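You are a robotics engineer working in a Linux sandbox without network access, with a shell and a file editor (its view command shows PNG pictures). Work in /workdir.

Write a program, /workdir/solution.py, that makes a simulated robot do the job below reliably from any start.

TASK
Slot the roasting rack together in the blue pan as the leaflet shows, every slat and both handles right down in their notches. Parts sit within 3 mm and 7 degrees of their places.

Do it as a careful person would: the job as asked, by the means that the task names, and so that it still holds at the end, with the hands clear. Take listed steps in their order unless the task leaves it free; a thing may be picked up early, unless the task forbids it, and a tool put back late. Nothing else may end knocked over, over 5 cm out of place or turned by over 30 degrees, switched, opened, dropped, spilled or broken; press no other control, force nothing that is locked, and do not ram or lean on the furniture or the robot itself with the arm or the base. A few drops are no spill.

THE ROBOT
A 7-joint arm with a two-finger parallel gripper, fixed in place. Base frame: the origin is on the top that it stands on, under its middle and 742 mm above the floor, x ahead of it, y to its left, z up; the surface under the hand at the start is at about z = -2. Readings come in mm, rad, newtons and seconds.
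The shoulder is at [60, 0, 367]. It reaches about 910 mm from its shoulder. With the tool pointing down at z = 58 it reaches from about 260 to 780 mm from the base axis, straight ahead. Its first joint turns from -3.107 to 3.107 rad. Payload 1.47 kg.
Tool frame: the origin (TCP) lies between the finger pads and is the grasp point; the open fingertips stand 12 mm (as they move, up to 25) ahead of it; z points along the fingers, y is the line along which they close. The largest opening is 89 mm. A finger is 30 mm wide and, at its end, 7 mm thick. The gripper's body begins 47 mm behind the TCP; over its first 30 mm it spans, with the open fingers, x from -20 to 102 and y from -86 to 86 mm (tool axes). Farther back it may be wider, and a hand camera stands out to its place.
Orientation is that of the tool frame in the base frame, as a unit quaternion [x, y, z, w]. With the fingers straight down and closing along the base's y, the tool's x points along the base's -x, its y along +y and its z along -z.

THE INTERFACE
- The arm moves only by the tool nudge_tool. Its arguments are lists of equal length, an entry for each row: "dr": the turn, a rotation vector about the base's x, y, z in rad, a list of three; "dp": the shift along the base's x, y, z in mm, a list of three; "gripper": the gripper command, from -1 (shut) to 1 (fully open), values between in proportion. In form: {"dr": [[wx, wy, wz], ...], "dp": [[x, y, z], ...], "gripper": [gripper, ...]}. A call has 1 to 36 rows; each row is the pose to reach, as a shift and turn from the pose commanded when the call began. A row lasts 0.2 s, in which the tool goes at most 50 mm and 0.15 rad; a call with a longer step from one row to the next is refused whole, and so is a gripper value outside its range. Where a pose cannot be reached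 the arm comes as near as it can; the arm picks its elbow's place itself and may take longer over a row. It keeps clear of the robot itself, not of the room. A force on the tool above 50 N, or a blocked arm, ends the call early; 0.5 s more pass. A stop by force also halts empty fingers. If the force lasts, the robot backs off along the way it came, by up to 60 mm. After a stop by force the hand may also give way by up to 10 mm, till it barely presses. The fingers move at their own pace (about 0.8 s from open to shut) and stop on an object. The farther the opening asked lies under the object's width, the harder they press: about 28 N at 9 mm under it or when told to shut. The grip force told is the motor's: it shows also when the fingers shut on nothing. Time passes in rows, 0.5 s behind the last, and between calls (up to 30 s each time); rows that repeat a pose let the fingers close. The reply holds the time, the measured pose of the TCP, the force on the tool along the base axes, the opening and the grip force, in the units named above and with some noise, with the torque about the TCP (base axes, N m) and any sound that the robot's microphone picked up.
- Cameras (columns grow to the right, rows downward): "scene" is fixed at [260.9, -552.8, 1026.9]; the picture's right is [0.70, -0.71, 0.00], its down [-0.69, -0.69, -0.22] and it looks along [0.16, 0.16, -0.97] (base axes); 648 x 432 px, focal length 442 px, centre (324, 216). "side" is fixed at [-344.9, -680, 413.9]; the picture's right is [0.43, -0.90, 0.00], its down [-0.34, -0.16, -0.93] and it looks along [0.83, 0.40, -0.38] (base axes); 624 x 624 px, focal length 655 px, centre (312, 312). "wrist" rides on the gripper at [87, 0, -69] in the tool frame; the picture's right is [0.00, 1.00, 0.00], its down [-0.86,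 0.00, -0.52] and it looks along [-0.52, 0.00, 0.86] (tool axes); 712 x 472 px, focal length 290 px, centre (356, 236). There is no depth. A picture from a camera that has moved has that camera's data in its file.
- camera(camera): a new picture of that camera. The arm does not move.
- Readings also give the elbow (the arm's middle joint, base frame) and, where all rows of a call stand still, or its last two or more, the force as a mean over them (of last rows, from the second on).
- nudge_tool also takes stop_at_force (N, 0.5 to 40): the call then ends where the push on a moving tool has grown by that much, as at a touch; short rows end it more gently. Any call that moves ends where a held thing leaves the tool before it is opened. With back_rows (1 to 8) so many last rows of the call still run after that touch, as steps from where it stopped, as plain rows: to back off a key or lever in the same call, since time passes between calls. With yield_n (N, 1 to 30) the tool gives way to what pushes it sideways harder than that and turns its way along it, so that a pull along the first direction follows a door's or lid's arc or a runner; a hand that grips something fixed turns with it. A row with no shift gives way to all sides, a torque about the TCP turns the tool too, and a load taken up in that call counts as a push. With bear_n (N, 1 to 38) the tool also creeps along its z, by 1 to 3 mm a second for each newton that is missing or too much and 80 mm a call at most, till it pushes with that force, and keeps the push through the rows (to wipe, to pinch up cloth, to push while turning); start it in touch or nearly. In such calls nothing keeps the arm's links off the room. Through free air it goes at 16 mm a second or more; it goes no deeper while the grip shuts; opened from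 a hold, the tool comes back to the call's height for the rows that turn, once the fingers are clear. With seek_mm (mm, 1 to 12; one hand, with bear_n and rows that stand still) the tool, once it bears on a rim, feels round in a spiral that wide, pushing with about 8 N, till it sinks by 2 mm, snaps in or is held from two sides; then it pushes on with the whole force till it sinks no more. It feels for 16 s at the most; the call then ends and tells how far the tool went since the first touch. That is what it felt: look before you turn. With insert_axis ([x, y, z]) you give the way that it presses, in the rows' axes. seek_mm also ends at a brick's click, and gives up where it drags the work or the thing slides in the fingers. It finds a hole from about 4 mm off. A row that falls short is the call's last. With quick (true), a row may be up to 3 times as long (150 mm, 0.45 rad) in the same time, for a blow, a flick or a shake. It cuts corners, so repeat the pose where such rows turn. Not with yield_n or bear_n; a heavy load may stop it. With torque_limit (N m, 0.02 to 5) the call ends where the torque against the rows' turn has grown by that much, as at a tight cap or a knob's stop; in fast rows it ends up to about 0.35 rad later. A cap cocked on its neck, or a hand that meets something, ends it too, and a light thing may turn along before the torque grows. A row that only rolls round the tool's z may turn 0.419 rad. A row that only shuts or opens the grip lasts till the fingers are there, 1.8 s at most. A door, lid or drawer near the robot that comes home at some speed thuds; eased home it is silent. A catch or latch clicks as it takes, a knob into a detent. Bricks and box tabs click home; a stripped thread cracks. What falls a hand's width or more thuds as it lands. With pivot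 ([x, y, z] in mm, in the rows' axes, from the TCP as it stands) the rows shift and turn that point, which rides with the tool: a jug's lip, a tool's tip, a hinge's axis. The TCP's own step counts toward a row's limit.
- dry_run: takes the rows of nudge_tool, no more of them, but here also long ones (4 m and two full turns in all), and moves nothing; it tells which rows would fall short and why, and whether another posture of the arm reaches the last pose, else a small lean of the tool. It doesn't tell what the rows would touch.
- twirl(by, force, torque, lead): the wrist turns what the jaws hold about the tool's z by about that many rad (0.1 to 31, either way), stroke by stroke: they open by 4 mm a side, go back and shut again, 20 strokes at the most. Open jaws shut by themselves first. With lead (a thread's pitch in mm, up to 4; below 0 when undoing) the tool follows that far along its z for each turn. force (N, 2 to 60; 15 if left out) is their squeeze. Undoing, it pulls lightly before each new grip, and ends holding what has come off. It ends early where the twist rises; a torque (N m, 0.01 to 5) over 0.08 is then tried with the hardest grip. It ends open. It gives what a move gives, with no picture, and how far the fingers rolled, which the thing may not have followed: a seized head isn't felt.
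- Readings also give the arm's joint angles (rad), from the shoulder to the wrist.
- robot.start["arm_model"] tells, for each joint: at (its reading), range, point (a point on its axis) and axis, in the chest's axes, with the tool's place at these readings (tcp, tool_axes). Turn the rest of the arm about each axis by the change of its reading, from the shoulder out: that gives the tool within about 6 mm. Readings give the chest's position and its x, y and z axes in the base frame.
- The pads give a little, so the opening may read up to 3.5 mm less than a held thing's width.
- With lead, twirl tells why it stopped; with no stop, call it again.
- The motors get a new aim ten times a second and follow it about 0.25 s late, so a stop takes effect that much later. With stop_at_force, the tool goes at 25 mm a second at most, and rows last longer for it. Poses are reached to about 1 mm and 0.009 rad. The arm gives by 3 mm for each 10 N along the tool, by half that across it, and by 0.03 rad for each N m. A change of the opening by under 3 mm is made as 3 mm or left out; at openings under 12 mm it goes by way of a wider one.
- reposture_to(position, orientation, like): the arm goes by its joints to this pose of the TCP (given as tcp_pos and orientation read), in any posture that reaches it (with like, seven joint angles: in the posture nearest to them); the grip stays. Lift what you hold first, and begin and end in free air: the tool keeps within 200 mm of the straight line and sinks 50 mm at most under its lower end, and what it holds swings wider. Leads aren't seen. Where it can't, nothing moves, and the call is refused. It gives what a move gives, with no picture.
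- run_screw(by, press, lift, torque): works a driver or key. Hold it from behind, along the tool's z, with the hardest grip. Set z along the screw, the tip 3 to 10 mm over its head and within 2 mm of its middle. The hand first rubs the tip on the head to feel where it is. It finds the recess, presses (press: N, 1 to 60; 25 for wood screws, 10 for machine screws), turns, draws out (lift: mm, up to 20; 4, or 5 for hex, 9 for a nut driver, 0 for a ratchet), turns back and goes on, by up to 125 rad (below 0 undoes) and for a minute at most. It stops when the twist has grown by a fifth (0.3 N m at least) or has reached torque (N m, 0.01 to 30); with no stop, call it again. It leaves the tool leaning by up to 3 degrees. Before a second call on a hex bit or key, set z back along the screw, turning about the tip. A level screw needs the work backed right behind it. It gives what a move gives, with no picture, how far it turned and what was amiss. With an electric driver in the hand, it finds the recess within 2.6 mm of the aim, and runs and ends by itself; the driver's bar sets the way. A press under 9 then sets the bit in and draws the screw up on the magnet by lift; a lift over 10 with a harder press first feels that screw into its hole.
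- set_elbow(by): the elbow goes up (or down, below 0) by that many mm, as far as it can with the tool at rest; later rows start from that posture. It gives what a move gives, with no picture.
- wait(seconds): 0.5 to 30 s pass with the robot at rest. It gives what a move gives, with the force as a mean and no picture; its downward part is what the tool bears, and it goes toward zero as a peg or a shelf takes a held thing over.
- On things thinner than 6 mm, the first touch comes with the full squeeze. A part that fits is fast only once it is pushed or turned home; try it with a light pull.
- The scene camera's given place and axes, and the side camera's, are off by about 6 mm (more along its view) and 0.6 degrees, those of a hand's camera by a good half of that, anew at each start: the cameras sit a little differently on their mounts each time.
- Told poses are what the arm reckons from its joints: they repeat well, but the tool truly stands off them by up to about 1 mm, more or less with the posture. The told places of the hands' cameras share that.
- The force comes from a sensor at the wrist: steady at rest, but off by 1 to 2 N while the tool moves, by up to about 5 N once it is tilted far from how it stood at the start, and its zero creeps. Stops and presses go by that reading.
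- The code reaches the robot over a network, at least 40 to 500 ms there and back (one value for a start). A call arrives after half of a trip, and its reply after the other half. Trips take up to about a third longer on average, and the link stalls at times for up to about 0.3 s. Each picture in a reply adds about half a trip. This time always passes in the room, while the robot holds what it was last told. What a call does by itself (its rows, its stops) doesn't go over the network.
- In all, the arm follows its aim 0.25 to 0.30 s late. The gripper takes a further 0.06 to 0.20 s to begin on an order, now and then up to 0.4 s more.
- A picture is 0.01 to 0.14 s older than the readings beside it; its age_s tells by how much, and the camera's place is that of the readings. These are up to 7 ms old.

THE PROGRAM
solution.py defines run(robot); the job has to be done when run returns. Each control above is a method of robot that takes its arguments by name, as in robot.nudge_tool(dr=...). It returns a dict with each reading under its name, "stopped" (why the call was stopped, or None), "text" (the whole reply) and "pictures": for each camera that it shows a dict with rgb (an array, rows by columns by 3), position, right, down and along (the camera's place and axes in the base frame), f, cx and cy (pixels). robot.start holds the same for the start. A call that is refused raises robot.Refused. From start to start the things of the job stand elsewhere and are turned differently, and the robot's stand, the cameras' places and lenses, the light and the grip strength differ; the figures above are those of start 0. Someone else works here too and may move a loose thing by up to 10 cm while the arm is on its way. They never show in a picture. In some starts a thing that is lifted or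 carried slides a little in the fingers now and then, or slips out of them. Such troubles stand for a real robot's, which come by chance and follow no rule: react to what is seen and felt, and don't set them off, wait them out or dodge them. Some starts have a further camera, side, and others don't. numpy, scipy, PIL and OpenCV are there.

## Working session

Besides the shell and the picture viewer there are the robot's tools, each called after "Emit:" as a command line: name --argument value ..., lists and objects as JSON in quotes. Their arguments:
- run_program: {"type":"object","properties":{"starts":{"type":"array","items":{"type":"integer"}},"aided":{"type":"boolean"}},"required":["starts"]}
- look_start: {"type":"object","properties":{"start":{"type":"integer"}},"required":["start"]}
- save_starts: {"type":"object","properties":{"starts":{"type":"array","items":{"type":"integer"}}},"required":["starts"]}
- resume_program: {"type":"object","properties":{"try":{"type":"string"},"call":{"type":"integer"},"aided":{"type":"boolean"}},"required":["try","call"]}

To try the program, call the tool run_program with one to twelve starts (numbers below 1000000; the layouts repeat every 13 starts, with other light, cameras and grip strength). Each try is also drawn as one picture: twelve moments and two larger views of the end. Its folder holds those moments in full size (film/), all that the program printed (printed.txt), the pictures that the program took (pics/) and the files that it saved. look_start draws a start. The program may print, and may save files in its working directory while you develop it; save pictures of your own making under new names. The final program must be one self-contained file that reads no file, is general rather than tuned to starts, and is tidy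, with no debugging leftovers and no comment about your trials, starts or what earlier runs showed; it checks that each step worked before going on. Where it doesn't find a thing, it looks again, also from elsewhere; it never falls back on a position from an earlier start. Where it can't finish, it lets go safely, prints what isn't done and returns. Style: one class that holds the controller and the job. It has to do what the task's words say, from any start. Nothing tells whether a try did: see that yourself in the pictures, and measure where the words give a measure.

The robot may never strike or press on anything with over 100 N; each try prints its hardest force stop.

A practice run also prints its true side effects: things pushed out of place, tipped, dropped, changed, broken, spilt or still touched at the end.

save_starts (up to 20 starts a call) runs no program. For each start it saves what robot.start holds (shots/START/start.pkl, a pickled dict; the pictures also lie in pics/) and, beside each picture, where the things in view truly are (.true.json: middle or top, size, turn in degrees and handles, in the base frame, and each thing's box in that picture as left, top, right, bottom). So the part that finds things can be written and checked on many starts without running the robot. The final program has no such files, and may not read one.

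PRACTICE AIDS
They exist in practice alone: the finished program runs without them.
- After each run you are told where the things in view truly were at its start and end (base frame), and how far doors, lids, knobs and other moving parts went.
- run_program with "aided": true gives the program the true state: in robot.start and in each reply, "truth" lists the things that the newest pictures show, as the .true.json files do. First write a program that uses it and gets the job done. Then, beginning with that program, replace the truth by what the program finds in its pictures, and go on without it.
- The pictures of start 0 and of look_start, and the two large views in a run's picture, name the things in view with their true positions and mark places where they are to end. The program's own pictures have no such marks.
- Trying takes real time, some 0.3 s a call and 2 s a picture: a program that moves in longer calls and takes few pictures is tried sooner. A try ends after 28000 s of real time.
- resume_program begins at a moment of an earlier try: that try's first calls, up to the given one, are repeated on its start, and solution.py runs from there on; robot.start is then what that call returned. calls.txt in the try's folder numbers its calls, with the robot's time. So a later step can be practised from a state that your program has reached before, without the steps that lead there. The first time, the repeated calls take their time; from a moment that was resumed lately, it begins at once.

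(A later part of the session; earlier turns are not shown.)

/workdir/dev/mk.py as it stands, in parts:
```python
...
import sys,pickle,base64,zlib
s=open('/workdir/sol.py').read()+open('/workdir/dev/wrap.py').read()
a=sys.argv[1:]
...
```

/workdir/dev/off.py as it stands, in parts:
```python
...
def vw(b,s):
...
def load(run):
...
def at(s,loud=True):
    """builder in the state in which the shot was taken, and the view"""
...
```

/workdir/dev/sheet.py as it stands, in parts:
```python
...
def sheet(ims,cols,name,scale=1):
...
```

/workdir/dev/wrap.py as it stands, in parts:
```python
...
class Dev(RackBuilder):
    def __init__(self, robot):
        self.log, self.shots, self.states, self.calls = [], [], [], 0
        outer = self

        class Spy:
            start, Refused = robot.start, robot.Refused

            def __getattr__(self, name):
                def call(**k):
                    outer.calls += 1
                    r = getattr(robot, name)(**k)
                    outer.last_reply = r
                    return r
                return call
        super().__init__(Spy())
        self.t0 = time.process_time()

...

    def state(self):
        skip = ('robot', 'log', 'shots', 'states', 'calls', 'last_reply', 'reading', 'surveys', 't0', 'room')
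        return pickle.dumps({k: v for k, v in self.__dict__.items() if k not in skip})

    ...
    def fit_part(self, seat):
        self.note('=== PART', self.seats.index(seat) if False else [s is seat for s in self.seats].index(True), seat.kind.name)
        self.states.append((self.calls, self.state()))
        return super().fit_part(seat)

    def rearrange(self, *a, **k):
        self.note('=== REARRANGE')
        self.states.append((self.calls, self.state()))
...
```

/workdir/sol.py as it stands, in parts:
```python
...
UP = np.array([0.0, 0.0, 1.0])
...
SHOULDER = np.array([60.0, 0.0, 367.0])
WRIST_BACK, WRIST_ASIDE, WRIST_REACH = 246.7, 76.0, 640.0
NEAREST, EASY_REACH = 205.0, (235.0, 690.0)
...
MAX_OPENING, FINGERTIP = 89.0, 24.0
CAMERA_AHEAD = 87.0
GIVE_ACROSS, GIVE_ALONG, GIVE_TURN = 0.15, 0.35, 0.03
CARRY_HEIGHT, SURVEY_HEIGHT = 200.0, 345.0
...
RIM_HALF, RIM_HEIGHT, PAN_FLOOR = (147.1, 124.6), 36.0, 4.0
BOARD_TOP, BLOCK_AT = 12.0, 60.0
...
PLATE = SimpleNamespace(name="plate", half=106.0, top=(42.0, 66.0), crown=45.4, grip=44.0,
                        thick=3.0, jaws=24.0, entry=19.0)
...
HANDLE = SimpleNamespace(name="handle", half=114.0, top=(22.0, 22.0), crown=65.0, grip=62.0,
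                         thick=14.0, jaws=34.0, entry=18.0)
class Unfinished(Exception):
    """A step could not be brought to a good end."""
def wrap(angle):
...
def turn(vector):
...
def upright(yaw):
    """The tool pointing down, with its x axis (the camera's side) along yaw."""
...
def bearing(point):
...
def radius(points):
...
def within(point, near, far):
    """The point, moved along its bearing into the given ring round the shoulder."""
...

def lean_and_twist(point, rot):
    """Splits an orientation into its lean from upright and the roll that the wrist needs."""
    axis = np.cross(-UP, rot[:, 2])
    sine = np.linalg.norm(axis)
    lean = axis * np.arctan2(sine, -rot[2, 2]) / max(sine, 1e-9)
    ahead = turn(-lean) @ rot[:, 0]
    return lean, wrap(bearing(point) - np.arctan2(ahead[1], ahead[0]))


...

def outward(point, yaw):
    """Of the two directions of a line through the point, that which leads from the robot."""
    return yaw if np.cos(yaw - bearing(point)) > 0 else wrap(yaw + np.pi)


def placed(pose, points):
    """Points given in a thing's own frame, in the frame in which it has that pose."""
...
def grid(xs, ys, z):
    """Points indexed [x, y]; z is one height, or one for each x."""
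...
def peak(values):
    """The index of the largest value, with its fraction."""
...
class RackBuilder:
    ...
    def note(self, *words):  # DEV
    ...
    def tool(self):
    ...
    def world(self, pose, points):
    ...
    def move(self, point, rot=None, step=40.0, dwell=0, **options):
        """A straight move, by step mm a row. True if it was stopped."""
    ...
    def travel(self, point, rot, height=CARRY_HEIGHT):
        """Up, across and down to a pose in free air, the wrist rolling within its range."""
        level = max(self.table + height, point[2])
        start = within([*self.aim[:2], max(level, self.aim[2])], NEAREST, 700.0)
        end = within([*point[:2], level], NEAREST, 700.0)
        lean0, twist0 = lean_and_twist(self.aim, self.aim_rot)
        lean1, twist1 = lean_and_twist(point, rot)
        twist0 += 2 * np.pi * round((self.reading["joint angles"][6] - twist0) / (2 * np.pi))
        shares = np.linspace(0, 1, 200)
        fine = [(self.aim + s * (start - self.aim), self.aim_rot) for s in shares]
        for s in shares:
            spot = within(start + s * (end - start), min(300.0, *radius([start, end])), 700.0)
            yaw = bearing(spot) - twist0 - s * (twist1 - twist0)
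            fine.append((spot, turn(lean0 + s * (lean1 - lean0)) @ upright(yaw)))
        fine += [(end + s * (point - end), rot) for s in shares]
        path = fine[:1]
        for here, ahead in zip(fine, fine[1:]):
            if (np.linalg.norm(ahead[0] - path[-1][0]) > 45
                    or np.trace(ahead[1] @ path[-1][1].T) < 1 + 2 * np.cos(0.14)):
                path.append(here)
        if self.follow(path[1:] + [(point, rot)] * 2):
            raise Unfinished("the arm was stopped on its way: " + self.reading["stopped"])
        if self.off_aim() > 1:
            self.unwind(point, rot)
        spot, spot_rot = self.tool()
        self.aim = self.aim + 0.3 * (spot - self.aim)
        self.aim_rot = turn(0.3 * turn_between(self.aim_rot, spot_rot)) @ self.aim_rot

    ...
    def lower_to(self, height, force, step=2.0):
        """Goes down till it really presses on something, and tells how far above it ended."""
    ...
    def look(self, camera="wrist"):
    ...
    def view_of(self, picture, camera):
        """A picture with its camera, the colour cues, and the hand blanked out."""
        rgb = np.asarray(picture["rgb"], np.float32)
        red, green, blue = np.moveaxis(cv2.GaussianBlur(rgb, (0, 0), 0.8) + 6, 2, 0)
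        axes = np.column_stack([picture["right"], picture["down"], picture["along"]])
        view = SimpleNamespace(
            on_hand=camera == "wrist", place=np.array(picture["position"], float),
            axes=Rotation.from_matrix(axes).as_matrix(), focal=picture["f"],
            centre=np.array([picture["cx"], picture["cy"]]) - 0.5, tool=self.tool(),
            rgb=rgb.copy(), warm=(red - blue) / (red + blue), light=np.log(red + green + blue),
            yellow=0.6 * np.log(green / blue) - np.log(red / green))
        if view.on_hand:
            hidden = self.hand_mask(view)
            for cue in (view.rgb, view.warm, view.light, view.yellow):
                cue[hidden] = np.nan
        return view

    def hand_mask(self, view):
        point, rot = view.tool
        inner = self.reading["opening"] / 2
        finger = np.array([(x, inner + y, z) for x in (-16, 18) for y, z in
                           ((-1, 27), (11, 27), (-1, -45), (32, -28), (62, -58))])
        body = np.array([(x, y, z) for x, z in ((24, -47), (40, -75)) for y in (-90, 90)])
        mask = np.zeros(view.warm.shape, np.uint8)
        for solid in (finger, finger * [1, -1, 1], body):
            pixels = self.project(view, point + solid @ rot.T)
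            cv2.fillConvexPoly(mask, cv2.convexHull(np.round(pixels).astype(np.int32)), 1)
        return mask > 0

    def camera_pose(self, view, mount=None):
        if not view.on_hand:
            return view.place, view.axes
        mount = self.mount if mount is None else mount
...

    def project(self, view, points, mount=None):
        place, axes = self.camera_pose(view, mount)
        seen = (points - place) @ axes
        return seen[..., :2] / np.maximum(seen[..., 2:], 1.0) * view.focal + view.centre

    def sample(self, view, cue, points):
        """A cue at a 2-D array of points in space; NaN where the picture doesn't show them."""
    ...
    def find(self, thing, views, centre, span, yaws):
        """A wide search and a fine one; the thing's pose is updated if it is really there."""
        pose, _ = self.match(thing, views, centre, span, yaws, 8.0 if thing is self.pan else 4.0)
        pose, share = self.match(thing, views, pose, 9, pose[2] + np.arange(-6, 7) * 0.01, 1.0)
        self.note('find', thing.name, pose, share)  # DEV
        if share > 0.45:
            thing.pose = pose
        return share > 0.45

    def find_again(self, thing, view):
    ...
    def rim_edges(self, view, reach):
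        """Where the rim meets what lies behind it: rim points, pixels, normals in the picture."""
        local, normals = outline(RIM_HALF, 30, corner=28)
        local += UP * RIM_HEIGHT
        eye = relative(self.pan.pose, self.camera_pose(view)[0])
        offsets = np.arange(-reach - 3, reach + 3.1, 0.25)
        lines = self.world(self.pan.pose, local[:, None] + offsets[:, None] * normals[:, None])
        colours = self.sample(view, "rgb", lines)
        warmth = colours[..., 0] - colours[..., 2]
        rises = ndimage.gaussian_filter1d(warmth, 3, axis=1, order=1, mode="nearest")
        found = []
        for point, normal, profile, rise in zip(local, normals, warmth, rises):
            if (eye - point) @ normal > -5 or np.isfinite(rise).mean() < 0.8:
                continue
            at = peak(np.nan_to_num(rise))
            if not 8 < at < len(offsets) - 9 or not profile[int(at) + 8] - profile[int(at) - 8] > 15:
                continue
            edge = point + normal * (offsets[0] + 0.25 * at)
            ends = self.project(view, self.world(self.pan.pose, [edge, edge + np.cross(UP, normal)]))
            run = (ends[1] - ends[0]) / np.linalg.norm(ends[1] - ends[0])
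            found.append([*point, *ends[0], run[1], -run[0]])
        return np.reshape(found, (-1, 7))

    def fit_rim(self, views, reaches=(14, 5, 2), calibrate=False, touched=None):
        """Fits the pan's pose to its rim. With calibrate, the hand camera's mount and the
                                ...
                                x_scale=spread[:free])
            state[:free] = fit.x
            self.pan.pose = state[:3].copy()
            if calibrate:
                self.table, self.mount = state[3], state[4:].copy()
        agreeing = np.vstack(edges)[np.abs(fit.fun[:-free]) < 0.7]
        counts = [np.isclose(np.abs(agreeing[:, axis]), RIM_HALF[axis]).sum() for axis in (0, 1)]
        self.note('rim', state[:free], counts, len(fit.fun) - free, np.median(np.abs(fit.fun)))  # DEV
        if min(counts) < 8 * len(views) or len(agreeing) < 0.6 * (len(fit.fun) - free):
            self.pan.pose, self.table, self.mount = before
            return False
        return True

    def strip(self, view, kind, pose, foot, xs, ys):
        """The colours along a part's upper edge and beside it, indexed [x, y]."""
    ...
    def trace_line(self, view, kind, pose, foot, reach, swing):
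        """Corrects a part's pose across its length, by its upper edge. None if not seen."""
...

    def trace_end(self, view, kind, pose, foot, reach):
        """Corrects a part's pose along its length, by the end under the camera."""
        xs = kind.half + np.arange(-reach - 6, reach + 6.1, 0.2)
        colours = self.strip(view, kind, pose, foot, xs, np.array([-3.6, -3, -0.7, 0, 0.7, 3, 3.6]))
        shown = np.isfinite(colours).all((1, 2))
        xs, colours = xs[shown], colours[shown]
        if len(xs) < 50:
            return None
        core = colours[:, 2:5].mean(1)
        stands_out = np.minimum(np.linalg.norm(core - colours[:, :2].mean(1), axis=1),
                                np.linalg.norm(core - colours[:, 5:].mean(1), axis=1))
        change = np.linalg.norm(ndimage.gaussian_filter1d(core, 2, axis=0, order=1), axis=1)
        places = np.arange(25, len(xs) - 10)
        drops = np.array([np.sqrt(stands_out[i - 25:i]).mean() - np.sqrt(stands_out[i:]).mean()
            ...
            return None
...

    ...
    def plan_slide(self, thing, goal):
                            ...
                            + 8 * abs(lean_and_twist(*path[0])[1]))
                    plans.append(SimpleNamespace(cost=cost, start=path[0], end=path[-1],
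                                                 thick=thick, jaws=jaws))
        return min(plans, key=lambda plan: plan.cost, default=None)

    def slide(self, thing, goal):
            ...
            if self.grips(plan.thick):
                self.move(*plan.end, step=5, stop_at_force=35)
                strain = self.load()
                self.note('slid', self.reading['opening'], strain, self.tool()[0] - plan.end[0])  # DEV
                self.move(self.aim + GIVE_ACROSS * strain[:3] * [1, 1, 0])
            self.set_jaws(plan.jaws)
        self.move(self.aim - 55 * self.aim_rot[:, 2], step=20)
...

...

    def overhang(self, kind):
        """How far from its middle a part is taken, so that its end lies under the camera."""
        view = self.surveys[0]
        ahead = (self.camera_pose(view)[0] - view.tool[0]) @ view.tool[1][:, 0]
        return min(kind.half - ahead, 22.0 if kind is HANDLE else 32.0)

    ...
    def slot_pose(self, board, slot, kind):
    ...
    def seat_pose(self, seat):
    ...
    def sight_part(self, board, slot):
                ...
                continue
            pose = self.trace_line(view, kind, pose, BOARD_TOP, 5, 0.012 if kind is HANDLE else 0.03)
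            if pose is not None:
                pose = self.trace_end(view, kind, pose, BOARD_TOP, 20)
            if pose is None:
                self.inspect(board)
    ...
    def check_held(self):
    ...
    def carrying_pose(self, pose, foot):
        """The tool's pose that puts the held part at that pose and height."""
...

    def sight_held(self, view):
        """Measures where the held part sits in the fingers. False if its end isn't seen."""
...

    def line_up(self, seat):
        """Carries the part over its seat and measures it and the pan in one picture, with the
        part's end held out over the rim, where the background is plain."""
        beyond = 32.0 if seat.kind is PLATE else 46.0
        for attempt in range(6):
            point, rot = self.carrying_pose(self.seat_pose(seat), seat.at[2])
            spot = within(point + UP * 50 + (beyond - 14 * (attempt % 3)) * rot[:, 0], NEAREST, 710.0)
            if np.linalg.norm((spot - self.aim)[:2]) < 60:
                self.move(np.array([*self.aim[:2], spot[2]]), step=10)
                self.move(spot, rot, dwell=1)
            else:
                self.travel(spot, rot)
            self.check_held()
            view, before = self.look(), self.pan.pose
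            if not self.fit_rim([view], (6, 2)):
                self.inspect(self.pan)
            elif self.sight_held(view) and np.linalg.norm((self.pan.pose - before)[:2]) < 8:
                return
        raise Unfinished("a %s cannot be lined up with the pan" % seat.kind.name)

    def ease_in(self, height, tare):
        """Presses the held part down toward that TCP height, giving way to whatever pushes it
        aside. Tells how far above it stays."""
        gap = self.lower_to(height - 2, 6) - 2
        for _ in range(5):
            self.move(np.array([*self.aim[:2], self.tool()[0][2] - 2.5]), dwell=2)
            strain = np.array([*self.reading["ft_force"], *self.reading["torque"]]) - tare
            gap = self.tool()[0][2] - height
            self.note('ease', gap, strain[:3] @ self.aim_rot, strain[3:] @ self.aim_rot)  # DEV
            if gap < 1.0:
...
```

```bash
cd /workdir; cat runs/007_start0/log.txt; echo; cut -c1-170 runs/007_start2/log.txt | sed -n '15,200p'
```

```text
   2    1.6 LOOK 0 survey scene
   3    1.6 LOOK 1 survey wrist
   3    1.6 find pan [467.00 -349.00 2.96] 0.96
   4    6.0 unwind [1.35 -0.67 -1.71 1.68 -0.67 1.40 -1.71] 0.16
   6    9.1 LOOK 2 calibrate wrist
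   6    9.1 find pan [453.00 -347.00 2.99] 1.00
   8   12.7 LOOK 3 calibrate wrist
  10   18.8 LOOK 4 calibrate wrist
  10   18.8 rim [456.61 -351.44 2.97 0.69 -1.14 -1.68 -0.65 -0.00 0.00 -0.00] [142 76] 222 0.09
  15   29.6 touched -0.90 0.69
  15   29.6 rim [456.61 -351.44 2.97 -0.90 -1.10 -2.56 0.69 -0.00 0.00 -0.00] [142 76] 222 0.09
  16   29.6 LOOK 5 survey scene
  16   29.6 find slat board [137.61 -306.44 1.62] 0.76
  16   29.6 find plate board [745.61 -345.44 4.68] 0.78
  18   35.3 LOOK 6 inspect wrist
  18   35.3 find slat board [135.61 -308.44 1.62] 0.97
  20   38.9 LOOK 7 inspect wrist
  20   38.9 find plate board [745.61 -344.44 4.68] 0.94
  20   38.9 plan [-144.68 -12.74 -122.46 1.25 -145.03 34.20]
  20   38.9 === REARRANGE
  22   42.9 LOOK 8 inspect wrist
  22   42.9 find slat board [135.61 -308.44 1.62] 0.97
  22   42.9 slide slat board [42.72 -313.01 40.10] [-79.74 -311.76 40.10] [[0.00 -0.00 0.00] -0.10] 3.00
  26   49.6 hold 2.80 [0.10 0.10 0.40]
  28   56.4 slid 2.80 [8.70 0.10 1.20 -0.01 -0.20 -0.17] [4.84 -0.74 -0.10]
  33   62.8 LOOK 9 inspect wrist
  33   62.8 find slat board [19.61 -307.44 1.62] 0.97
  35   65.8 LOOK 10 inspect wrist
  35   65.8 find pan [454.61 -349.44 2.98] 1.00
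  35   65.8 rim [456.75 -351.80 2.97 -0.85] [55 8] 63 0.07
  35   65.8 slide pan [315.41 -326.98 43.10] [170.54 -339.64 43.10] [[0.00 -0.00 0.00] 0.84] 4.00
  39   72.5 hold 2.80 [-0.90 0.30 0.40]
  41   80.3 slid 3.10 [5.30 1.20 0.30 0.03 -0.07 0.30] [3.56 -0.66 0.40]
  46   87.2 LOOK 11 inspect wrist
  46   87.2 find pan [319.75 -359.80 2.98] 0.88
  46   87.2 rim [316.86 -360.93 2.99 -0.81] [27 38] 65 0.09
  48   89.4 LOOK 12 inspect wrist
  48   89.4 find plate board [746.61 -344.44 4.67] 0.91
  48   89.4 slide plate board [671.68 -341.26 79.10] [525.62 -307.81 79.10] [[0.00 -0.00 0.00] 1.10] 14.00
  52   95.8 hold 13.60 [0.50 -0.20 0.20]
  54  103.6 slid 13.60 [5.60 -1.30 0.10 0.00 0.00 0.04] [3.18 -0.19 1.10]
  59  109.6 LOOK 13 inspect wrist
  59  109.6 find plate board [655.61 -313.44 4.68] 0.42
  60  111.7 unwind [-0.51 1.11 -0.13 0.31 0.12 1.72 1.06] 2.40

  18   32.6 LOOK 6 inspect wrist
  18   32.6 find slat board [275.13 -646.99 3.05] 0.99
  20   36.7 LOOK 7 inspect wrist
  20   36.7 find plate board [336.13 -28.99 6.29] 0.89
  20   36.7 plan [24.85 51.44 -8.43 78.50 -0.30 44.31]
  20   36.7 === REARRANGE
  22   38.1 LOOK 8 inspect wrist
  22   38.1 find plate board [336.13 -27.99 6.27] 0.90
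  22   38.1 slide plate board [337.12 47.00 56.00] [335.32 90.32 56.00] [[0.00 -0.00 0.00] 0.18] 3.00
  26   44.6 hold 3.10 [-0.20 2.70 1.10]
  28   48.1 slid 2.70 [0.10 -6.20 -0.30 -0.19 0.19 0.04] [0.18 -3.72 -0.30]
  33   53.7 LOOK 9 inspect wrist
  33   53.7 find plate board [336.13 12.01 6.28] 0.95
  35   56.3 LOOK 10 inspect wrist
  35   56.3 find pan [325.13 -332.99 1.26] 1.01
  35   56.3 rim [325.67 -334.01 1.32 -0.04] [54 7] 61 0.09
  37   58.1 LOOK 11 inspect wrist
  37   58.1 find pan [328.13 -335.99 1.32] 1.00
  37   58.1 rim [325.96 -334.16 1.32 0.09] [60 15] 75 0.09
  37   58.1 slide pan [361.70 -195.18 44.00] [385.62 -143.55 44.00] [[0.00 -0.00 0.00] -0.32] 4.00
  41   64.8 hold 2.70 [0.70 -0.60 -0.10]
  43   68.8 slid 2.70 [-2.20 -5.00 -0.20 -0.10 -0.01 -0.15] [-1.82 -2.15 -0.80]
  48   74.6 LOOK 12 inspect wrist
  48   74.6 find pan [341.96 -284.16 1.32] 1.00
  48   74.6 rim [344.98 -283.54 1.31 0.02] [50 11] 61 0.06
  50   77.0 LOOK 13 inspect wrist
  50   77.0 find slat board [276.13 -646.99 3.05] 0.96
  50   77.0 slide slat board [276.13 -646.99 41.00] [266.70 -568.48 41.00] [[0.00 -0.00 0.00] -1.16] 3.00
  54   83.0 hold 2.70 [-0.20 -0.10 0.00]
  56   87.9 slid 2.70 [0.50 -7.50 0.30 -0.14 -0.01 0.02] [0.70 -5.22 3.70]
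  61   93.5 LOOK 14 inspect wrist
  61   93.5 find slat board [270.13 -574.99 3.05] 0.94
  61   93.5 slide slat board [270.13 -574.99 41.00] [266.70 -568.48 41.00] [[0.00 -0.00 0.00] -1.13] 3.00
  65   99.5 hold 2.70 [-0.20 -0.50 -0.20]
  67  101.5 slid 2.70 [0.00 -5.50 0.00 -0.09 0.01 0.02] [-0.70 -3.32 1.50]
  72  106.6 LOOK 15 inspect wrist
  72  106.6 find slat board [270.13 -572.99 3.05] 0.95
  72  106.6 === PART 0 plate
  74  111.0 LOOK 16 sight_part wrist
  74  111.0 find plate board [336.13 10.01 6.29] 0.93
  74  111.0 line 0.90 -1.03 101 16.63
  74  111.0 end -7.71 -9.20 3.45
  77  115.9 grip 2.70 [0.30 0.70 0.10] [0.40 -0.39 -0.20]
  80  121.0 LOOK 17 line_up wrist
  80  121.0 rim [344.46 -283.39 1.31 0.15] [24 1] 25 0.06
  82  122.9 LOOK 18 inspect wrist
  82  122.9 find pan [343.98 -286.54 1.31] 0.99
  82  122.9 rim [344.83 -283.50 1.31 0.19] [57 2] 59 0.15
  84  124.7 LOOK 19 inspect wrist
  84  124.7 find pan [342.98 -284.54 1.33] 0.96
  84  124.7 rim [344.95 -283.69 1.31 0.68] [60 14] 74 0.08
  86  127.1 LOOK 20 line_up wrist
  86  127.1 rim [344.32 -283.62 1.31 0.04] [23 3] 26 0.05
  88  128.8 LOOK 21 inspect wrist
  88  128.8 find pan [343.95 -286.69 1.31] 1.00
  88  128.8 rim [344.36 -283.56 1.31 0.14] [57 2] 59 0.10
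  90  130.6 LOOK 22 inspect wrist
  90  130.6 find pan [343.95 -284.69 1.34] 0.96
  90  130.6 rim [344.87 -283.64 1.31 0.66] [60 12] 72 0.09
  92  133.1 LOOK 23 line_up wrist
  92  133.1 rim [344.23 -283.43 1.31 -0.07] [24 24] 48 0.06
  92  133.1 line 0.50 0.00 19 70.33
  92  133.1 end -14.39 -13.80 2.56
  92  133.1 held -14.39 0.50
  95  136.6 hover [-0.95 -0.07 23.30] [0.14 0.21 0.08]
  98  140.6 ease 17.90 [-2.51 -0.06 -7.50] [-0.07 -0.08 -0.01]
 101  144.1 ease 18.00 [-3.30 -1.09 -8.40] [-0.04 -0.18 -0.01]
 104  147.4 ease 17.90 [-2.21 -0.86 -8.10] [-0.01 -0.32 -0.00]
 107  150.9 ease 17.90 [-2.92 -1.19 -8.20] [-0.05 -0.14 0.02]
 110  154.2 ease 17.60 [-2.74 -0.93 -8.00] [-0.05 -0.06 -0.02]
 115  158.8 LOOK 24 line_up wrist
 115  158.8 rim [343.74 -283.43 1.31 0.13] [24 0] 24 0.07
 117  160.5 LOOK 25 inspect wrist
 117  160.5 find pan [343.23 -286.43 1.31] 1.00
 117  160.5 rim [344.76 -283.59 1.31 0.11] [57 2] 59 0.11
 119  162.3 LOOK 26 inspect wrist
 119  162.3 find pan [346.23 -288.43 1.30] 0.99
 119  162.3 rim [345.13 -283.71 1.31 0.30] [60 14] 74 0.10
 121  164.7 LOOK 27 line_up wrist
 121  164.7 rim [344.57 -283.16 1.31 -0.08] [23 1] 24 0.04
 123  166.5 LOOK 28 inspect wrist
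 123  166.5 find pan [342.13 -285.71 1.31] 1.00
 123  166.5 rim [344.54 -283.50 1.31 0.24] [57 2] 59 0.15
 125  168.3 LOOK 29 inspect wrist
 125  168.3 find pan [345.13 -287.71 1.30] 0.99
 125  168.3 rim [344.81 -283.64 1.31 0.41] [60 14] 74 0.09
 127  170.7 LOOK 30 line_up wrist
 127  170.7 rim [344.36 -283.38 1.31 0.11] [24 3] 27 0.05
 129  172.6 LOOK 31 inspect wrist
 129  172.6 find pan [342.81 -285.64 1.31] 1.00
 129  172.6 rim [344.46 -283.53 1.31 0.35] [57 2] 59 0.10
 131  174.4 LOOK 32 inspect wrist
 131  174.4 find pan [345.81 -287.64 1.30] 0.99
 131  174.4 rim [344.93 -283.70 1.31 0.33] [60 13] 73 0.10
 133  176.8 LOOK 33 line_up wrist
 133  176.8 rim [344.54 -283.11 1.31 0.18] [24 0] 24 0.04
 135  178.6 LOOK 34 inspect wrist
 135  178.6 find pan [342.93 -285.70 1.31] 1.00
 135  178.6 rim [344.22 -283.46 1.31 0.42] [57 2] 59 0.11
 137  180.4 LOOK 35 inspect wrist
 137  180.4 find pan [344.93 -287.70 1.30] 0.99
 137  180.4 rim [345.19 -283.91 1.31 0.50] [60 13] 73 0.10
 139  182.8 LOOK 36 line_up wrist
 139  182.8 rim [345.08 -283.42 1.31 -0.01] [24 1] 25 0.07
 141  184.8 LOOK 37 inspect wrist
 141  184.8 find pan [341.19 -285.91 1.30] 0.99
 141  184.8 rim [344.72 -283.58 1.31 0.18] [57 2] 59 0.13
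 143  186.6 LOOK 38 inspect wrist
 143  186.6 find pan [345.19 -287.91 1.30] 0.98
 143  186.6 rim [344.87 -283.68 1.31 0.65] [60 13] 73 0.09
 145  189.0 LOOK 39 line_up wrist
 145  189.0 rim [344.46 -283.49 1.31 0.21] [24 3] 27 0.05
 147  190.9 LOOK 40 inspect wrist
 147  190.9 find pan [340.87 -284.68 1.30] 1.00
 147  190.9 rim [344.42 -283.58 1.31 0.27] [57 2] 59 0.11
 149  192.7 LOOK 41 inspect wrist
 149  192.7 find pan [345.87 -287.68 1.30] 0.99
 149  192.7 rim [344.98 -283.84 1.31 0.73] [60 13] 73 0.09
```

```bash
cd /workdir && rm -f v/* && cat > dev/show.py <<'E'
"""python3 dev/show.py run cols scale idx..."""
from off import *
S=load(sys.argv[1]); ims=[]
for i in sys.argv[4:]:
    s=S[int(i)]; b,v=at(s,False); im=s['pic']['rgb'].copy()
    im=(255*(im/255.)**0.8).astype(np.uint8)
    m=np.isnan(v.warm).astype(np.uint8); cs,_=cv2.findContours(m,cv2.RETR_LIST,cv2.CHAIN_APPROX_NONE); cv2.drawContours(im,cs,-1,(0,255,0),1)
    cv2.putText(im,'%s %s'%(i,s['tag']),(5,20),0,0.6,(255,255,0),2); ims.append(im)
sheet(ims,int(sys.argv[2]),'v/a.png',float(sys.argv[3]))
E
python3 dev/show.py 007_start2 2 1 16 17 18 23
```

```text
(no output)
```

View /workdir/v/a.png

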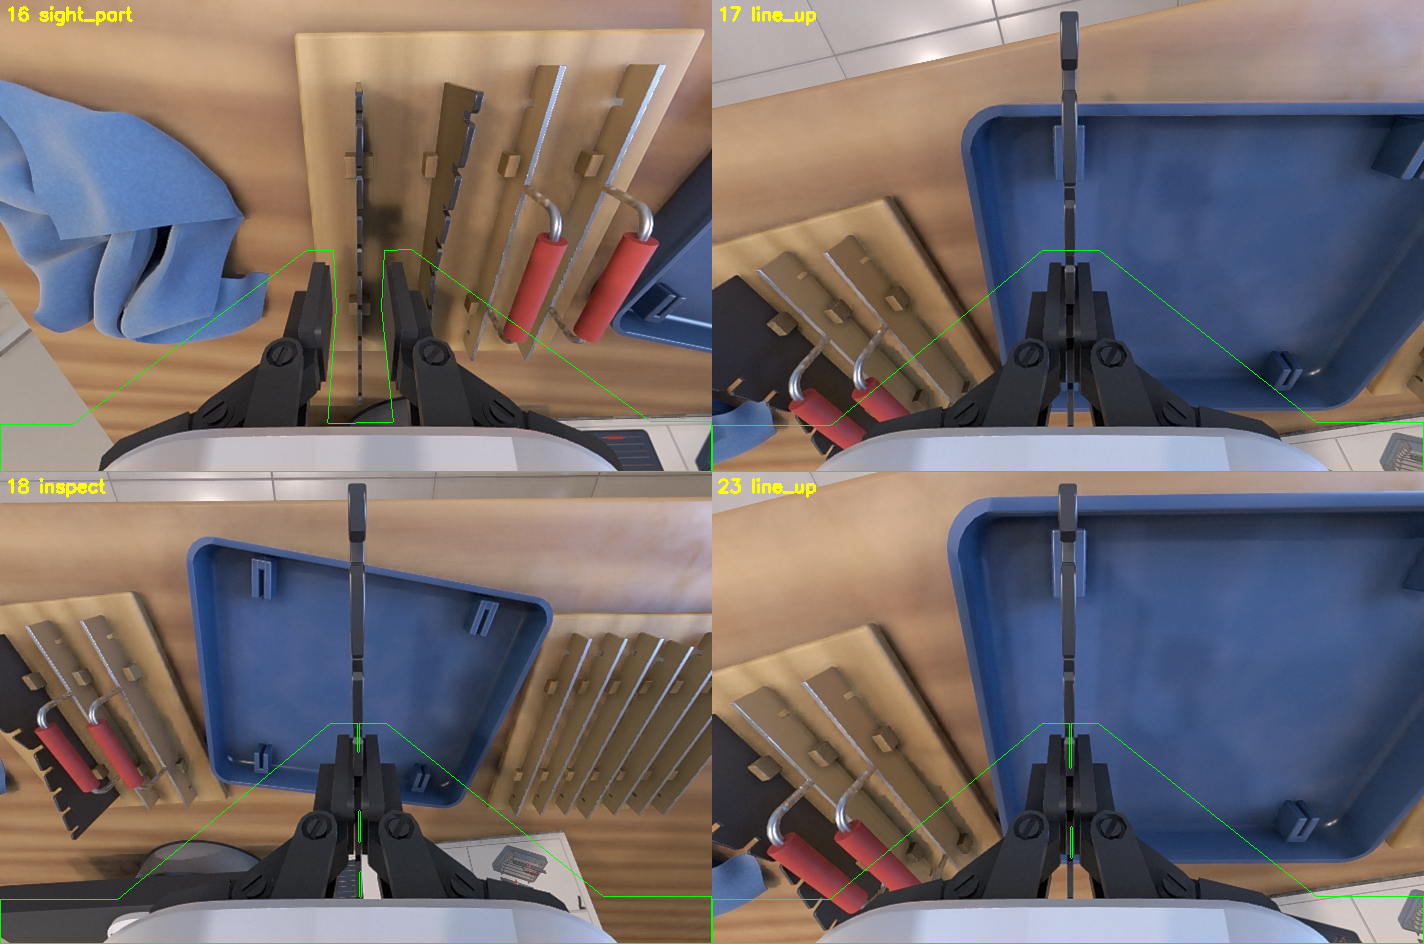

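```bash
cd /workdir && rm -f v/* && cat > dev/t.py <<'E'
from off import *
S=load('007_start2'); ims=[]
for i in (16,17,20,23,24):
    s=S[i]; b,v=at(s)
    tcp,rot=v.tool
    T=min([t for t in s['truth'] if t['name']=='notched plate'],key=lambda t:np.linalg.norm(np.array(t['centre'])-tcp))
    print(i,T,tcp,'cam in tool',(b.camera_pose(v)[0]-tcp)@rot, 'rel',(np.array(T['centre'])-tcp)@rot, b.held and b.held.offset)
    yaw=np.arctan2(rot[1,0],rot[0,0])
    pose=np.array([*T['centre'][:2],yaw]); foot=T['centre'][2]-33-b.table
    xs=np.arange(40,125,0.125); ys=np.arange(-8,8,0.125)
    im=np.nan_to_num(b.strip(v,PLATE,pose,foot,xs,ys)).transpose(1,0,2); im=np.ascontiguousarray((255*(im/255)**.7).astype(np.uint8))
    for x in (48,72,96,106): cv2.line(im,(int((x-40)*8),0),(int((x-40)*8),25),(0,255,0),1)
    ims.append(im)
sheet(ims,1,'v/a.png')
E
python3 dev/t.py
```

```text
16 {'name': 'notched plate', 'centre': [336.0, 86.0, 45.0], 'size': [212.0, 3.0, 66.0], 'yaw': 180.0, 'tilt': 0, 'foot_top_z': [12.0, 78.0]} [362.6  87.  120.7] cam in tool [ 88.173  -0.944 -78.793] rel [-26.744   1.463  75.642] None
17 {'name': 'notched plate', 'centre': [408.0, -203.0, 86.0], 'size': [212.0, 3.0, 66.0], 'yaw': 165.0, 'tilt': 0, 'foot_top_z': [53.0, 119.0]} [ 418.5 -205.1   97.7] cam in tool [ 88.225  -0.876 -78.573] rel [-10.713   0.656  11.677] [-18.307   0.     43.8  ]
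20 {'name': 'notched plate', 'centre': [395.0, -199.0, 86.0], 'size': [212.0, 3.0, 66.0], 'yaw': 165.0, 'tilt': 0, 'foot_top_z': [53.0, 119.0]} [ 405.3 -201.2   97.6] cam in tool [ 87.969  -0.509 -78.546] rel [-10.56    0.602  11.56 ] [-18.307   0.     43.8  ]
23 {'name': 'notched plate', 'centre': [381.0, -195.0, 86.0], 'size': [212.0, 3.0, 66.0], 'yaw': 165.0, 'tilt': 0, 'foot_top_z': [53.0, 120.0]} [ 390.9 -197.5   97.6] cam in tool [ 88.539  -0.525 -78.439] rel [-10.16    0.195  11.643] [-18.307   0.     43.8  ]
24 {'name': 'notched plate', 'centre': [419.0, -205.0, 85.0], 'size': [212.0, 3.0, 66.0], 'yaw': 165.0, 'tilt': 9, 'foot_top_z': [35.0, 134.0]} [ 431.5 -208.2   97.6] cam in tool [ 88.268  -0.317 -78.54 ] rel [-12.877   0.155  12.626] [-32.695   0.     43.8  ]
```

View /workdir/v/a.png

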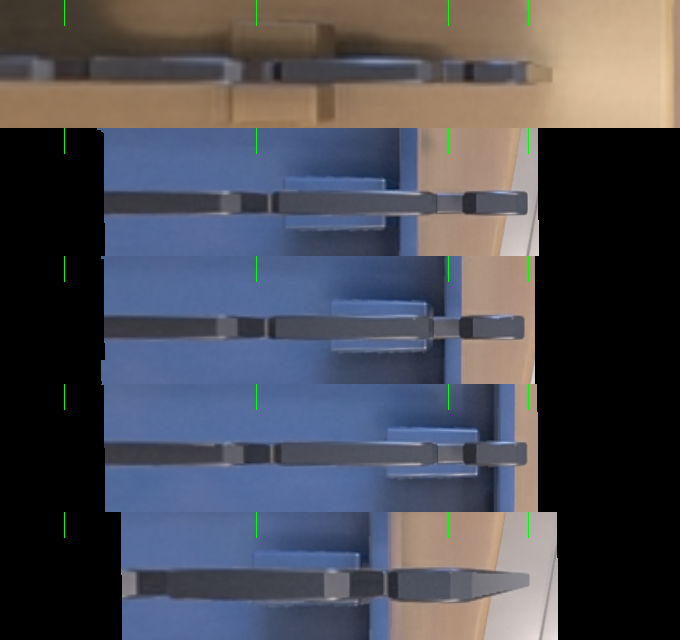

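```bash
cd /workdir && rm -f v/* && cat > dev/t.py <<'E'
from off import *
S=load('007_start2'); ims=[]
s=S[16]; b,v=at(s); b.find_again(b.plate_board,v)
pose=b.slot_pose(b.plate_board,b.plate_board.slots[3],PLATE); print(pose)
xs=np.arange(-100,101,2.); ys=np.arange(-14,14.1,.25)
c=b.strip(v,PLATE,pose,12,xs,ys)
colours = ndimage.gaussian_filter1d(c, 2, axis=1)
steps = np.roll(colours, -3, axis=1) - np.roll(colours, 3, axis=1)
ridge = np.sqrt(np.maximum(0, -(np.roll(steps, 6, 1) * np.roll(steps, -6, 1)).sum(2)))
print(ys[np.nanargmax(ridge,1)]); print(np.nanmax(ridge,1).round())
print(b.trace_line(v,PLATE,pose,12,5,.03))
E
python3 dev/t.py
```

```text
    find plate board [336.129  10.011   6.29 ] 0.93Traceback (most recent call last):
  File "/workdir/dev/t.py", line 4, in <module>
    pose=b.slot_pose(b.plate_board,b.plate_board.slots[3],PLATE); print(pose)
  File "/workdir/sol.py", line 811, in slot_pose
    return self.facing(kind, np.array([*middle[:2], board.pose[2]]), BOARD_TOP)
           ~~~~~~~~~~~^^^^^^^^^^^^^^^^^^^^^^^^^^^^^^^^^^^^^^^^^^^^^^^^^^^^^^^^^
  File "/workdir/sol.py", line 807, in facing
    return min((pose, pose + [0, 0, np.pi]), key=effort)
  File "/workdir/sol.py", line 803, in effort
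    point, rot = self.grip_pose(kind, choice, foot)
                 ~~~~~~~~~~~~~~^^^^^^^^^^^^^^^^^^^^
  File "/workdir/sol.py", line 798, in grip_pose
    return self.world(pose, [self.overhang(kind), 0, foot + kind.grip]), upright(pose[2])
                             ~~~~~~~~~~~~~^^^^^^
  File "/workdir/sol.py", line 793, in overhang
    view = self.surveys[0]
           ~~~~~~~~~~~~^^^
IndexError: list index out of range
```

```bash
cd /workdir && sed -i 's/^s=S\[16\]; b,v=at(s);/s=S[16]; b,v=at(s); b.surveys=[v];/' dev/t.py && python3 dev/t.py
```

```text
    find plate board [336.129  10.011   6.29 ] 0.93
[335.618  85.009   6.29 ]
[ 12.25   2.5    2.75   2.5    2.5    2.5    2.5    2.5    2.5    2.5    2.5    2.5    2.5    2.5    2.25   2.25   2.25   2.25   2.25   2.25   2.25   2.25   2.25   2.25
   2.25   2.     2.     2.25  12.    -1.25  -1.25  -1.25  -0.75  -1.    -1.     0.5   -1.5   -1.     2.     1.75   4.75   1.5    1.5    1.75  -1.25   0.75   0.5    0.25
  -2.     1.25   1.5    1.5    1.5    1.75   1.25   1.25   1.25   1.5    1.5    1.75   0.5    1.5    1.25   1.25 -12.   -12.    12.    12.    12.75  12.25  12.    13.25
  13.25  12.    13.25  13.25  13.25  12.25  13.25  -2.    -2.     1.75   1.75  -2.5   -2.5   -1.75   0.25  -1.75  13.25  12.75  13.    -2.75  -2.5   -2.75  -2.5   -2.5
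  -2.5   -1.75  -0.25   1.     0.75]
[ 14.  23.  43.  90.  57.  53.  53.  52.  49.  51.  53.  65.  67.  56.  89. 102.  73.  69.  65.  59.  55.  52.  77.  80.  67.  51.  78.  71.  23.  14.  13.  16.  16.
  11.  11.  16.  17.  15.  33.  36.  26.  20.  24.  31.  17.  14.  18.  23.  19.  19.  50.  53.  23.  24.  23.  29.  31.  30.  29.  26.  17.  63.  48.  61.  38.  35.
  32.  28.  28.  28.  26.  26.  30.  31.  28.  31.  27.  22.  22.  23.  21.  28.  29.  36.  43.  41.  25.  29.  22.  22.  18.  25.  42.  54.  47.  33.  26.  33.  26.
  53.  70.]
    line 0.9 -1.03 101 16.63
[335.612  85.909   6.272]
```

```bash
cd /workdir && cp sol.py dev/sol_v1.py && cat > dev/ed.py <<'E'
import re
P='/workdir/sol.py'
def src(): return open(P).read()
def rep(a,b,n=1):
    s=src(); assert s.count(a)>=1,a; assert n==0 or s.count(a)==n,(s.count(a),a); open(P,'w').write(s.replace(a,b))
def meth(name,new):
    """replace method `name` with the text new ('' deletes)"""
    s=src(); m=re.search(r'^    def %s\(.*?(?=^    def |^    @|^    # ---|^\S|\Z)'%name,s,re.S|re.M); assert m,name
    tail='\n\n' if s[m.end():].startswith('    ') else '\n\n\n'
    open(P,'w').write(s[:m.start()]+(new.strip('\n')+tail if new else '')+s[m.end():])
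E
cat > dev/p.py <<'E'
from ed import *
meth('hand_mask','''
    def hand_mask(self, view):
        point, rot = view.tool
        inner = self.reading["opening"] / 2
        finger = ((-1, 27), (10, 27), (20, -16), (20, -47), (-1, -47))
        link = ((0, -20), (20, -20), (45, -35), (58, -52), (0, -52))
        solids = [[(x, side * (inner + y), z) for x in (-16, 18) for y, z in profile]
                  for profile in (finger, link) for side in (-1, 1)]
        solids.append([(x, y, z) for x, z in ((22, -45), (40, -75)) for y in (-90, 90)])
        mask = np.zeros(view.warm.shape, np.uint8)
        for solid in solids:
            pixels = self.project(view, point + np.array(solid) @ rot.T)
            cv2.fillConvexPoly(mask, cv2.convexHull(np.round(pixels).astype(np.int32)), 1)
        return mask > 0
''')
meth('inspect','''
    def vantage(self, thing, aside, height):
        """A pose with the camera just inside one edge of a thing, looking back over it."""
        quarters = range(0, 4, 1 if thing is self.pan else 2)
        quarter = max(quarters,
                      key=lambda q: np.cos(thing.pose[2] + q * np.pi / 2 - bearing(thing.pose)))
        yaw = thing.pose[2] + quarter * np.pi / 2
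        point = self.world([*thing.pose[:2], yaw],
                           [thing.half[quarter % 2] - 12 - self.camera_ahead(), aside, height])
        return within(point, EASY_REACH[0], farthest(point[2])), upright(yaw)

    def inspect(self, thing):
        """Looks at a thing from above, and from other places if it isn't found at once."""
        for aside, height in ((0, CARRY_HEIGHT), (0, SURVEY_HEIGHT), (90, 300.0), (-90, 300.0)):
            self.travel(*self.vantage(thing, aside, height))
            view = self.look()
            if self.find_again(thing, view) and (thing is not self.pan or self.fit_rim([view])):
                return view
        raise Unfinished("the %s is not to be found" % thing.name)
''')
rep('''def lean_and_twist(''','''def farthest(height):
    """How far from the shoulder the upright tool easily goes at that height."""
    return WRIST_ASIDE - 10 + np.sqrt(WRIST_REACH ** 2 - (height + WRIST_BACK - SHOULDER[2]) ** 2)


def lean_and_twist(''')
rep('''def outward(point, yaw):
    """Of the two directions of a line through the point, that which leads from the robot."""
    return yaw if np.cos(yaw - bearing(point)) > 0 else wrap(yaw + np.pi)


''','')
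rep('''        start = within([*self.aim[:2], max(level, self.aim[2])], NEAREST, 700.0)
        end = within([*point[:2], level], NEAREST, 700.0)
''','''        far = farthest(level)
        start = within([*self.aim[:2], max(level, self.aim[2])], NEAREST, far)
        end = within([*point[:2], level], NEAREST, far)
''')
rep("*radius([start, end])), 700.0)","*radius([start, end])), far)")
rep('''    def project(self''','''    def camera_ahead(self):
        """How far along the tool's x axis the hand camera sits."""
        return CAMERA_AHEAD + self.mount[:3] @ TOOL_X_IN_CAMERA

    def project(self''')
rep("CAMERA_AHEAD = 87.0\n","CAMERA_AHEAD, TOOL_X_IN_CAMERA = 87.0, (0.0, -0.855, -0.519)\n")
rep('''        if share > 0.45:
            thing.pose = pose
        return share > 0.45''','''        if share > 0.55:
            thing.pose = pose
        return share > 0.55''')
meth('strip','''
    def strip(self, view, cue, kind, pose, foot, xs, ys):
        """A cue along a part's upper edge and beside it, indexed [x, y]."""
        tops = np.interp(np.abs(xs), (0, kind.half), kind.top)
        return self.sample(view, cue, self.world(pose, grid(xs, ys, foot + tops)))
''')
meth('trace_line','''
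    def trace_on_board(self, view, kind, pose):
        """Corrects a part's pose by its steel edge against the wood. None if it isn't there."""
        xs = np.arange(-kind.half + 25, kind.half + 28, 0.5)
        xs = xs[(np.abs(xs) > 72) | (kind is not HANDLE)]
        ys = np.arange(-13, 13.1, 0.25)
        warmth = self.strip(view, "warm", kind, pose, BOARD_TOP, xs, ys)
        wood = np.nanpercentile(warmth, 70)
        steel = np.clip(1.6 * (wood - warmth) / max(wood, 0.15) - 0.3, 0, 1)
        band = ndimage.uniform_filter1d(np.nan_to_num(steel), 12, axis=1)
        shifts, slopes = np.arange(-6, 6.01, 0.1), np.arange(-12, 13) * 0.002
        across = (shifts[:, None, None] + slopes[:, None] * xs - ys[0]) * 4
        along = np.broadcast_to(np.arange(len(xs)), across.shape)
        votes = ndimage.map_coordinates(ndimage.gaussian_filter1d(band, 2, axis=1),
                                        [along, across + 0.5], order=1)
        i, j = np.unravel_index(np.argmax(votes.mean(2) - 20 * slopes ** 2), votes.shape[:2])
        line = votes[i, j]
        level = np.median(line[(xs > 72) & (xs < kind.half - 12)])
        end = xs[np.argmax(np.cumsum((line - 0.45 * level) * (xs > 72)))]
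        self.note('trace', end - kind.half, shifts[i], np.degrees(slopes[j]), level)  # DEV
        if level < 0.3 or abs(end - kind.half) > 25:
            return None
        return np.array([*placed(pose, [end - kind.half, shifts[i], 0])[:2], pose[2] + slopes[j]])
''')
meth('trace_end','''
    def trace_in_hand(self, views):
        """Where the held part's end is in the tool frame, and how thick it looks there. The
        part is what stays the same while the background moves. None if that doesn't show."""
        kind, offset = self.held.kind, self.held.offset
        xs = offset[0] + kind.half + np.arange(-30, 14, 0.2)
        ys = np.arange(-10, 10.01, 0.1)
        zs = offset[2] - np.interp(xs - offset[0], (0, kind.half), kind.top)
        colours = np.stack([self.sample(view, "rgb", view.tool[0] + grid(xs, ys, zs) @ view.tool[1].T)
                            for view in views], axis=2)
        shown = np.isfinite(colours).all((1, 2, 3))
        xs, colours = xs[shown], ndimage.gaussian_filter(colours[shown], (1, 1, 0, 0))
        change = (colours - colours.mean(2, keepdims=True)).reshape(len(xs), len(ys), -1)
        behind = np.median(change, axis=1)
        strength = (behind ** 2).sum(1)
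        cover = 1 - np.einsum("xyc,xc->xy", change, behind) / (strength[:, None] + 1e-6)
        cover = np.clip(cover, -0.3, 1.3)
        weight = strength / (strength + 300)
        section = weight @ cover
        middle = peak(ndimage.uniform_filter1d(ndimage.uniform_filter1d(section, 31), 15))
        if not 35 <= middle <= len(ys) - 36:
            return None
        column = int(round(middle))
        gain = np.cumsum(weight * (2 * cover[:, column - 8:column + 9].mean(1) - 1)) * 0.2
        last = peak(gain)
        section = weight[:max(int(last) - 10, 1)] @ cover[:max(int(last) - 10, 1), column - 35:column + 36]
        low, high = section[[*range(10), *range(-10, 0)]].mean(), section[27:44].mean()
        width = 0.1 * np.clip(2 * (section - low) / (high - low + 1e-9) - 0.5, 0, 1).sum()
        end, aside = xs[0] + 0.2 * last + 0.1, ys[0] + 0.1 * middle
        self.note('inhand', end - offset[0] - kind.half, aside, width, gain.max(), gain.max() - gain[-1])  # DEV
        if gain.max() < 4 or gain.max() - gain[-1] < 1:
            return None
        return end, aside, width
''')
meth('overhang','''
    def overhang(self, kind):
        """How far from its middle a part is taken, so that its end lies under the camera."""
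        return min(kind.half + 3 - self.camera_ahead(), 22.0 if kind is HANDLE else 32.0)
''')
rep('''            pose = self.trace_line(view, kind, pose, BOARD_TOP, 5, 0.012 if kind is HANDLE else 0.03)
            if pose is not None:
                pose = self.trace_end(view, kind, pose, BOARD_TOP, 20)
''','''            pose = self.trace_on_board(view, kind, pose)
''')
meth('sight_held','')
meth('line_up','''
    def line_up(self, seat):
        """Carries the part in over the rim to its seat, and measures on the way where the pan
        is and where the part sits in the fingers."""
        kind = seat.kind
        for _ in range(4):
            pose, before = self.seat_pose(seat), self.pan.pose
            point, rot = self.carrying_pose(pose, seat.at[2] + 50)
            at_rim = RIM_HALF[kind is PLATE] - self.camera_ahead() + self.held.offset[0]
            views = []
            for ahead in (at_rim + 34, at_rim - 8, at_rim - 30):
                spot = point + ahead * rot[:, 0]
                if np.linalg.norm((spot - self.aim)[:2]) < 90:
                    self.move(np.array([*self.aim[:2], spot[2]]), step=10)
                    self.move(spot, rot, step=25, dwell=1)
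                else:
                    self.travel(spot, rot)
                self.check_held()
                views.append(self.look())
            if not self.fit_rim(views[1:], (5, 2)):
                self.inspect(self.pan)
                continue
            sighting = self.trace_in_hand(views)
            if sighting and np.linalg.norm((self.pan.pose - before)[:2]) < 8:
                end, aside, _ = sighting
                self.held.offset[:2] = end - kind.half, 1.35 * aside if kind is HANDLE else 0.0
                return
        raise Unfinished("a %s cannot be lined up with the pan" % seat.kind.name)
''')
rep("@ normal > -5 or","@ normal > -2 or")
rep("min(counts) < 8 * len(views)","min(counts) < 4 + 4 * len(views)")
rep('''                    plans.append(SimpleNamespace(cost=cost, start=path[0], end=path[-1],
                                                 thick=thick, jaws=jaws))''','''                    plans.append(SimpleNamespace(cost=cost, start=path[0], end=path[-1], jaws=jaws,
                                                 thick=thick, pose=poses[len(path) - 1]))''')
rep('''                self.move(*plan.end, step=5, stop_at_force=35)
                strain = self.load()
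                self.note('slid', self.reading['opening'], strain, self.tool()[0] - plan.end[0])  # DEV
                self.move(self.aim + GIVE_ACROSS * strain[:3] * [1, 1, 0])
''','''                end, end_rot = plan.end
                beyond = 4 * (end - point) / np.linalg.norm(end - point)
                if not self.move(end + beyond, end_rot, step=5, stop_at_force=35):
                    thing.pose = plan.pose
                self.note('slid', self.reading['opening'], self.reading['ft_force'], self.reading['torque'], self.tool()[0] - end)  # DEV
                self.move(np.array([*self.tool()[0][:2], self.aim[2]]))
                self.note('relaxed', self.reading['ft_force'], self.tool()[0] - end)  # DEV
''')
E
python3 dev/p.py && cat > dev/t.py <<'E'
from off import *
S=load('007_start2'); ims=[]
s=S[16]; b,v=at(s); b.find_again(b.plate_board,v)
pose=b.slot_pose(b.plate_board,b.plate_board.slots[3],PLATE); print(pose)
print(b.trace_on_board(v,PLATE,pose))
b,v=at(S[17]); V=[vw(b,S[i]) for i in (17,20,23)]; print(b.trace_in_hand(V), b.held.offset)
b.fit_rim(V[1:],(5,2))
E
python3 dev/t.py
```

```text
    find plate board [336.129  11.011   6.28 ] 0.91
[336.368  86.011   6.28 ]
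    trace -1.0 0.2 -0.11 0.94
[335.369  86.214   6.278]
    inhand 7.39 -0.44 3.37 23.9 0.99
None [-18.307   0.     43.8  ]
    rim [ 344.202 -283.496    1.311   -0.013] [np.int64(57), np.int64(29)] 86 0.13
```

```bash
cd /workdir && cat > dev/p.py <<'E'
from ed import *
meth('ease_in','''
    def ease_in(self, height, tare):
        """Presses the held part down toward that TCP height, giving way to whatever pushes it
        aside. Tells how far above it stays."""
        gaps = [self.lower_to(height + 6, 5) + 6]
        for _ in range(8):
            self.move(np.array([*self.aim[:2], height + max(gaps[-1] - 3.2, -2.0)]), dwell=2)
            strain = np.array([*self.reading["ft_force"], *self.reading["torque"]]) - tare
            gaps.append(self.tool()[0][2] - height)
            self.note('ease', gaps[-1], strain[:3] @ self.aim_rot, strain[3:] @ self.aim_rot)  # DEV
            if gaps[-1] < 0.8 or (len(gaps) > 3 and gaps[-4] - gaps[-1] < 1.0):
                break
            give = np.clip(0.3 * strain[:3] * [1, 1, 0], -0.8, 0.8)
            twist = np.clip(GIVE_TURN * strain[5], -0.006, 0.006)
            if np.linalg.norm(give) > 0.2 or abs(twist) > 0.002:
                self.move(self.aim + give, turn(UP * twist) @ self.aim_rot)
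        return gaps[-1]
''')
E
python3 dev/p.py && python3 - <<'E'
s=open('/workdir/dev/wrap.py').read()
s=s.replace('''                    outer.last_reply = r
''','''                    outer.last_reply = r
                    outer.watch(r)
''')
s=s.replace('''    def state(self):''','''    def watch(self, r):
        T = r.get('truth')
        if not T or 'tcp_pos' not in r:
            return
        self.truths.append((self.calls, r['tcp_pos'], r['orientation'], r['opening'], r['ft_force'], r['torque'], T))
        if getattr(self, 'held', None):
            tcp = np.array(r['tcp_pos']); rot = Rotation.from_quat(r['orientation']).as_matrix()
            c = [t for t in T if t['name'].endswith(self.held.kind.name)]
            if c:
                t = min(c, key=lambda t: np.linalg.norm((np.array(t['centre']) - tcp) @ rot * [.3, 1, 1]))
                rel = np.array([*((np.array(t['centre']) - tcp) @ rot), t['tilt']])
                old = getattr(self.held, 'rel', None)
                if old is None or np.abs(rel - old).max() > 1.6:
                    self.held.rel = rel
                    self.note('TRUE in hand' if old is None else 'TRUE SHIFT', rel, r['opening'])

    def truly(self, seat):
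        T = self.truths[-1][-1] if self.truths else None
        pans = [t for t in T or [] if 'pan' in t['name']]
        if pans:
            want = self.world(self.pan.pose, seat.at + UP * {'plate': 33, 'slat': 11, 'handle': 32.5}[seat.kind.name])
            t = min(T, key=lambda t: np.linalg.norm(t['centre'] - want))
            self.note('TRUE seat', (t['centre'] - want) @ turn(UP * (self.pan.pose[2] + seat.yaw)), t['tilt'], 'pan', pans[0]['centre'][:2] - self.pan.pose[:2])

    def state(self):''')
s=s.replace("        return super().fit_part(seat)","        try:\n            return super().fit_part(seat)\n        finally:\n            self.truly(seat)")
s=s.replace("        outer = self\n","        outer = self\n        self.truths = []\n").replace("'t0', 'room')","'t0', 'room', 'truths')")
s+="    pickle.dump(d.truths, open('truths.pkl', 'wb'))\n"
open('/workdir/dev/wrap.py','w').write(s)
E
python3 dev/mk.py
```

```text
(no output)
```

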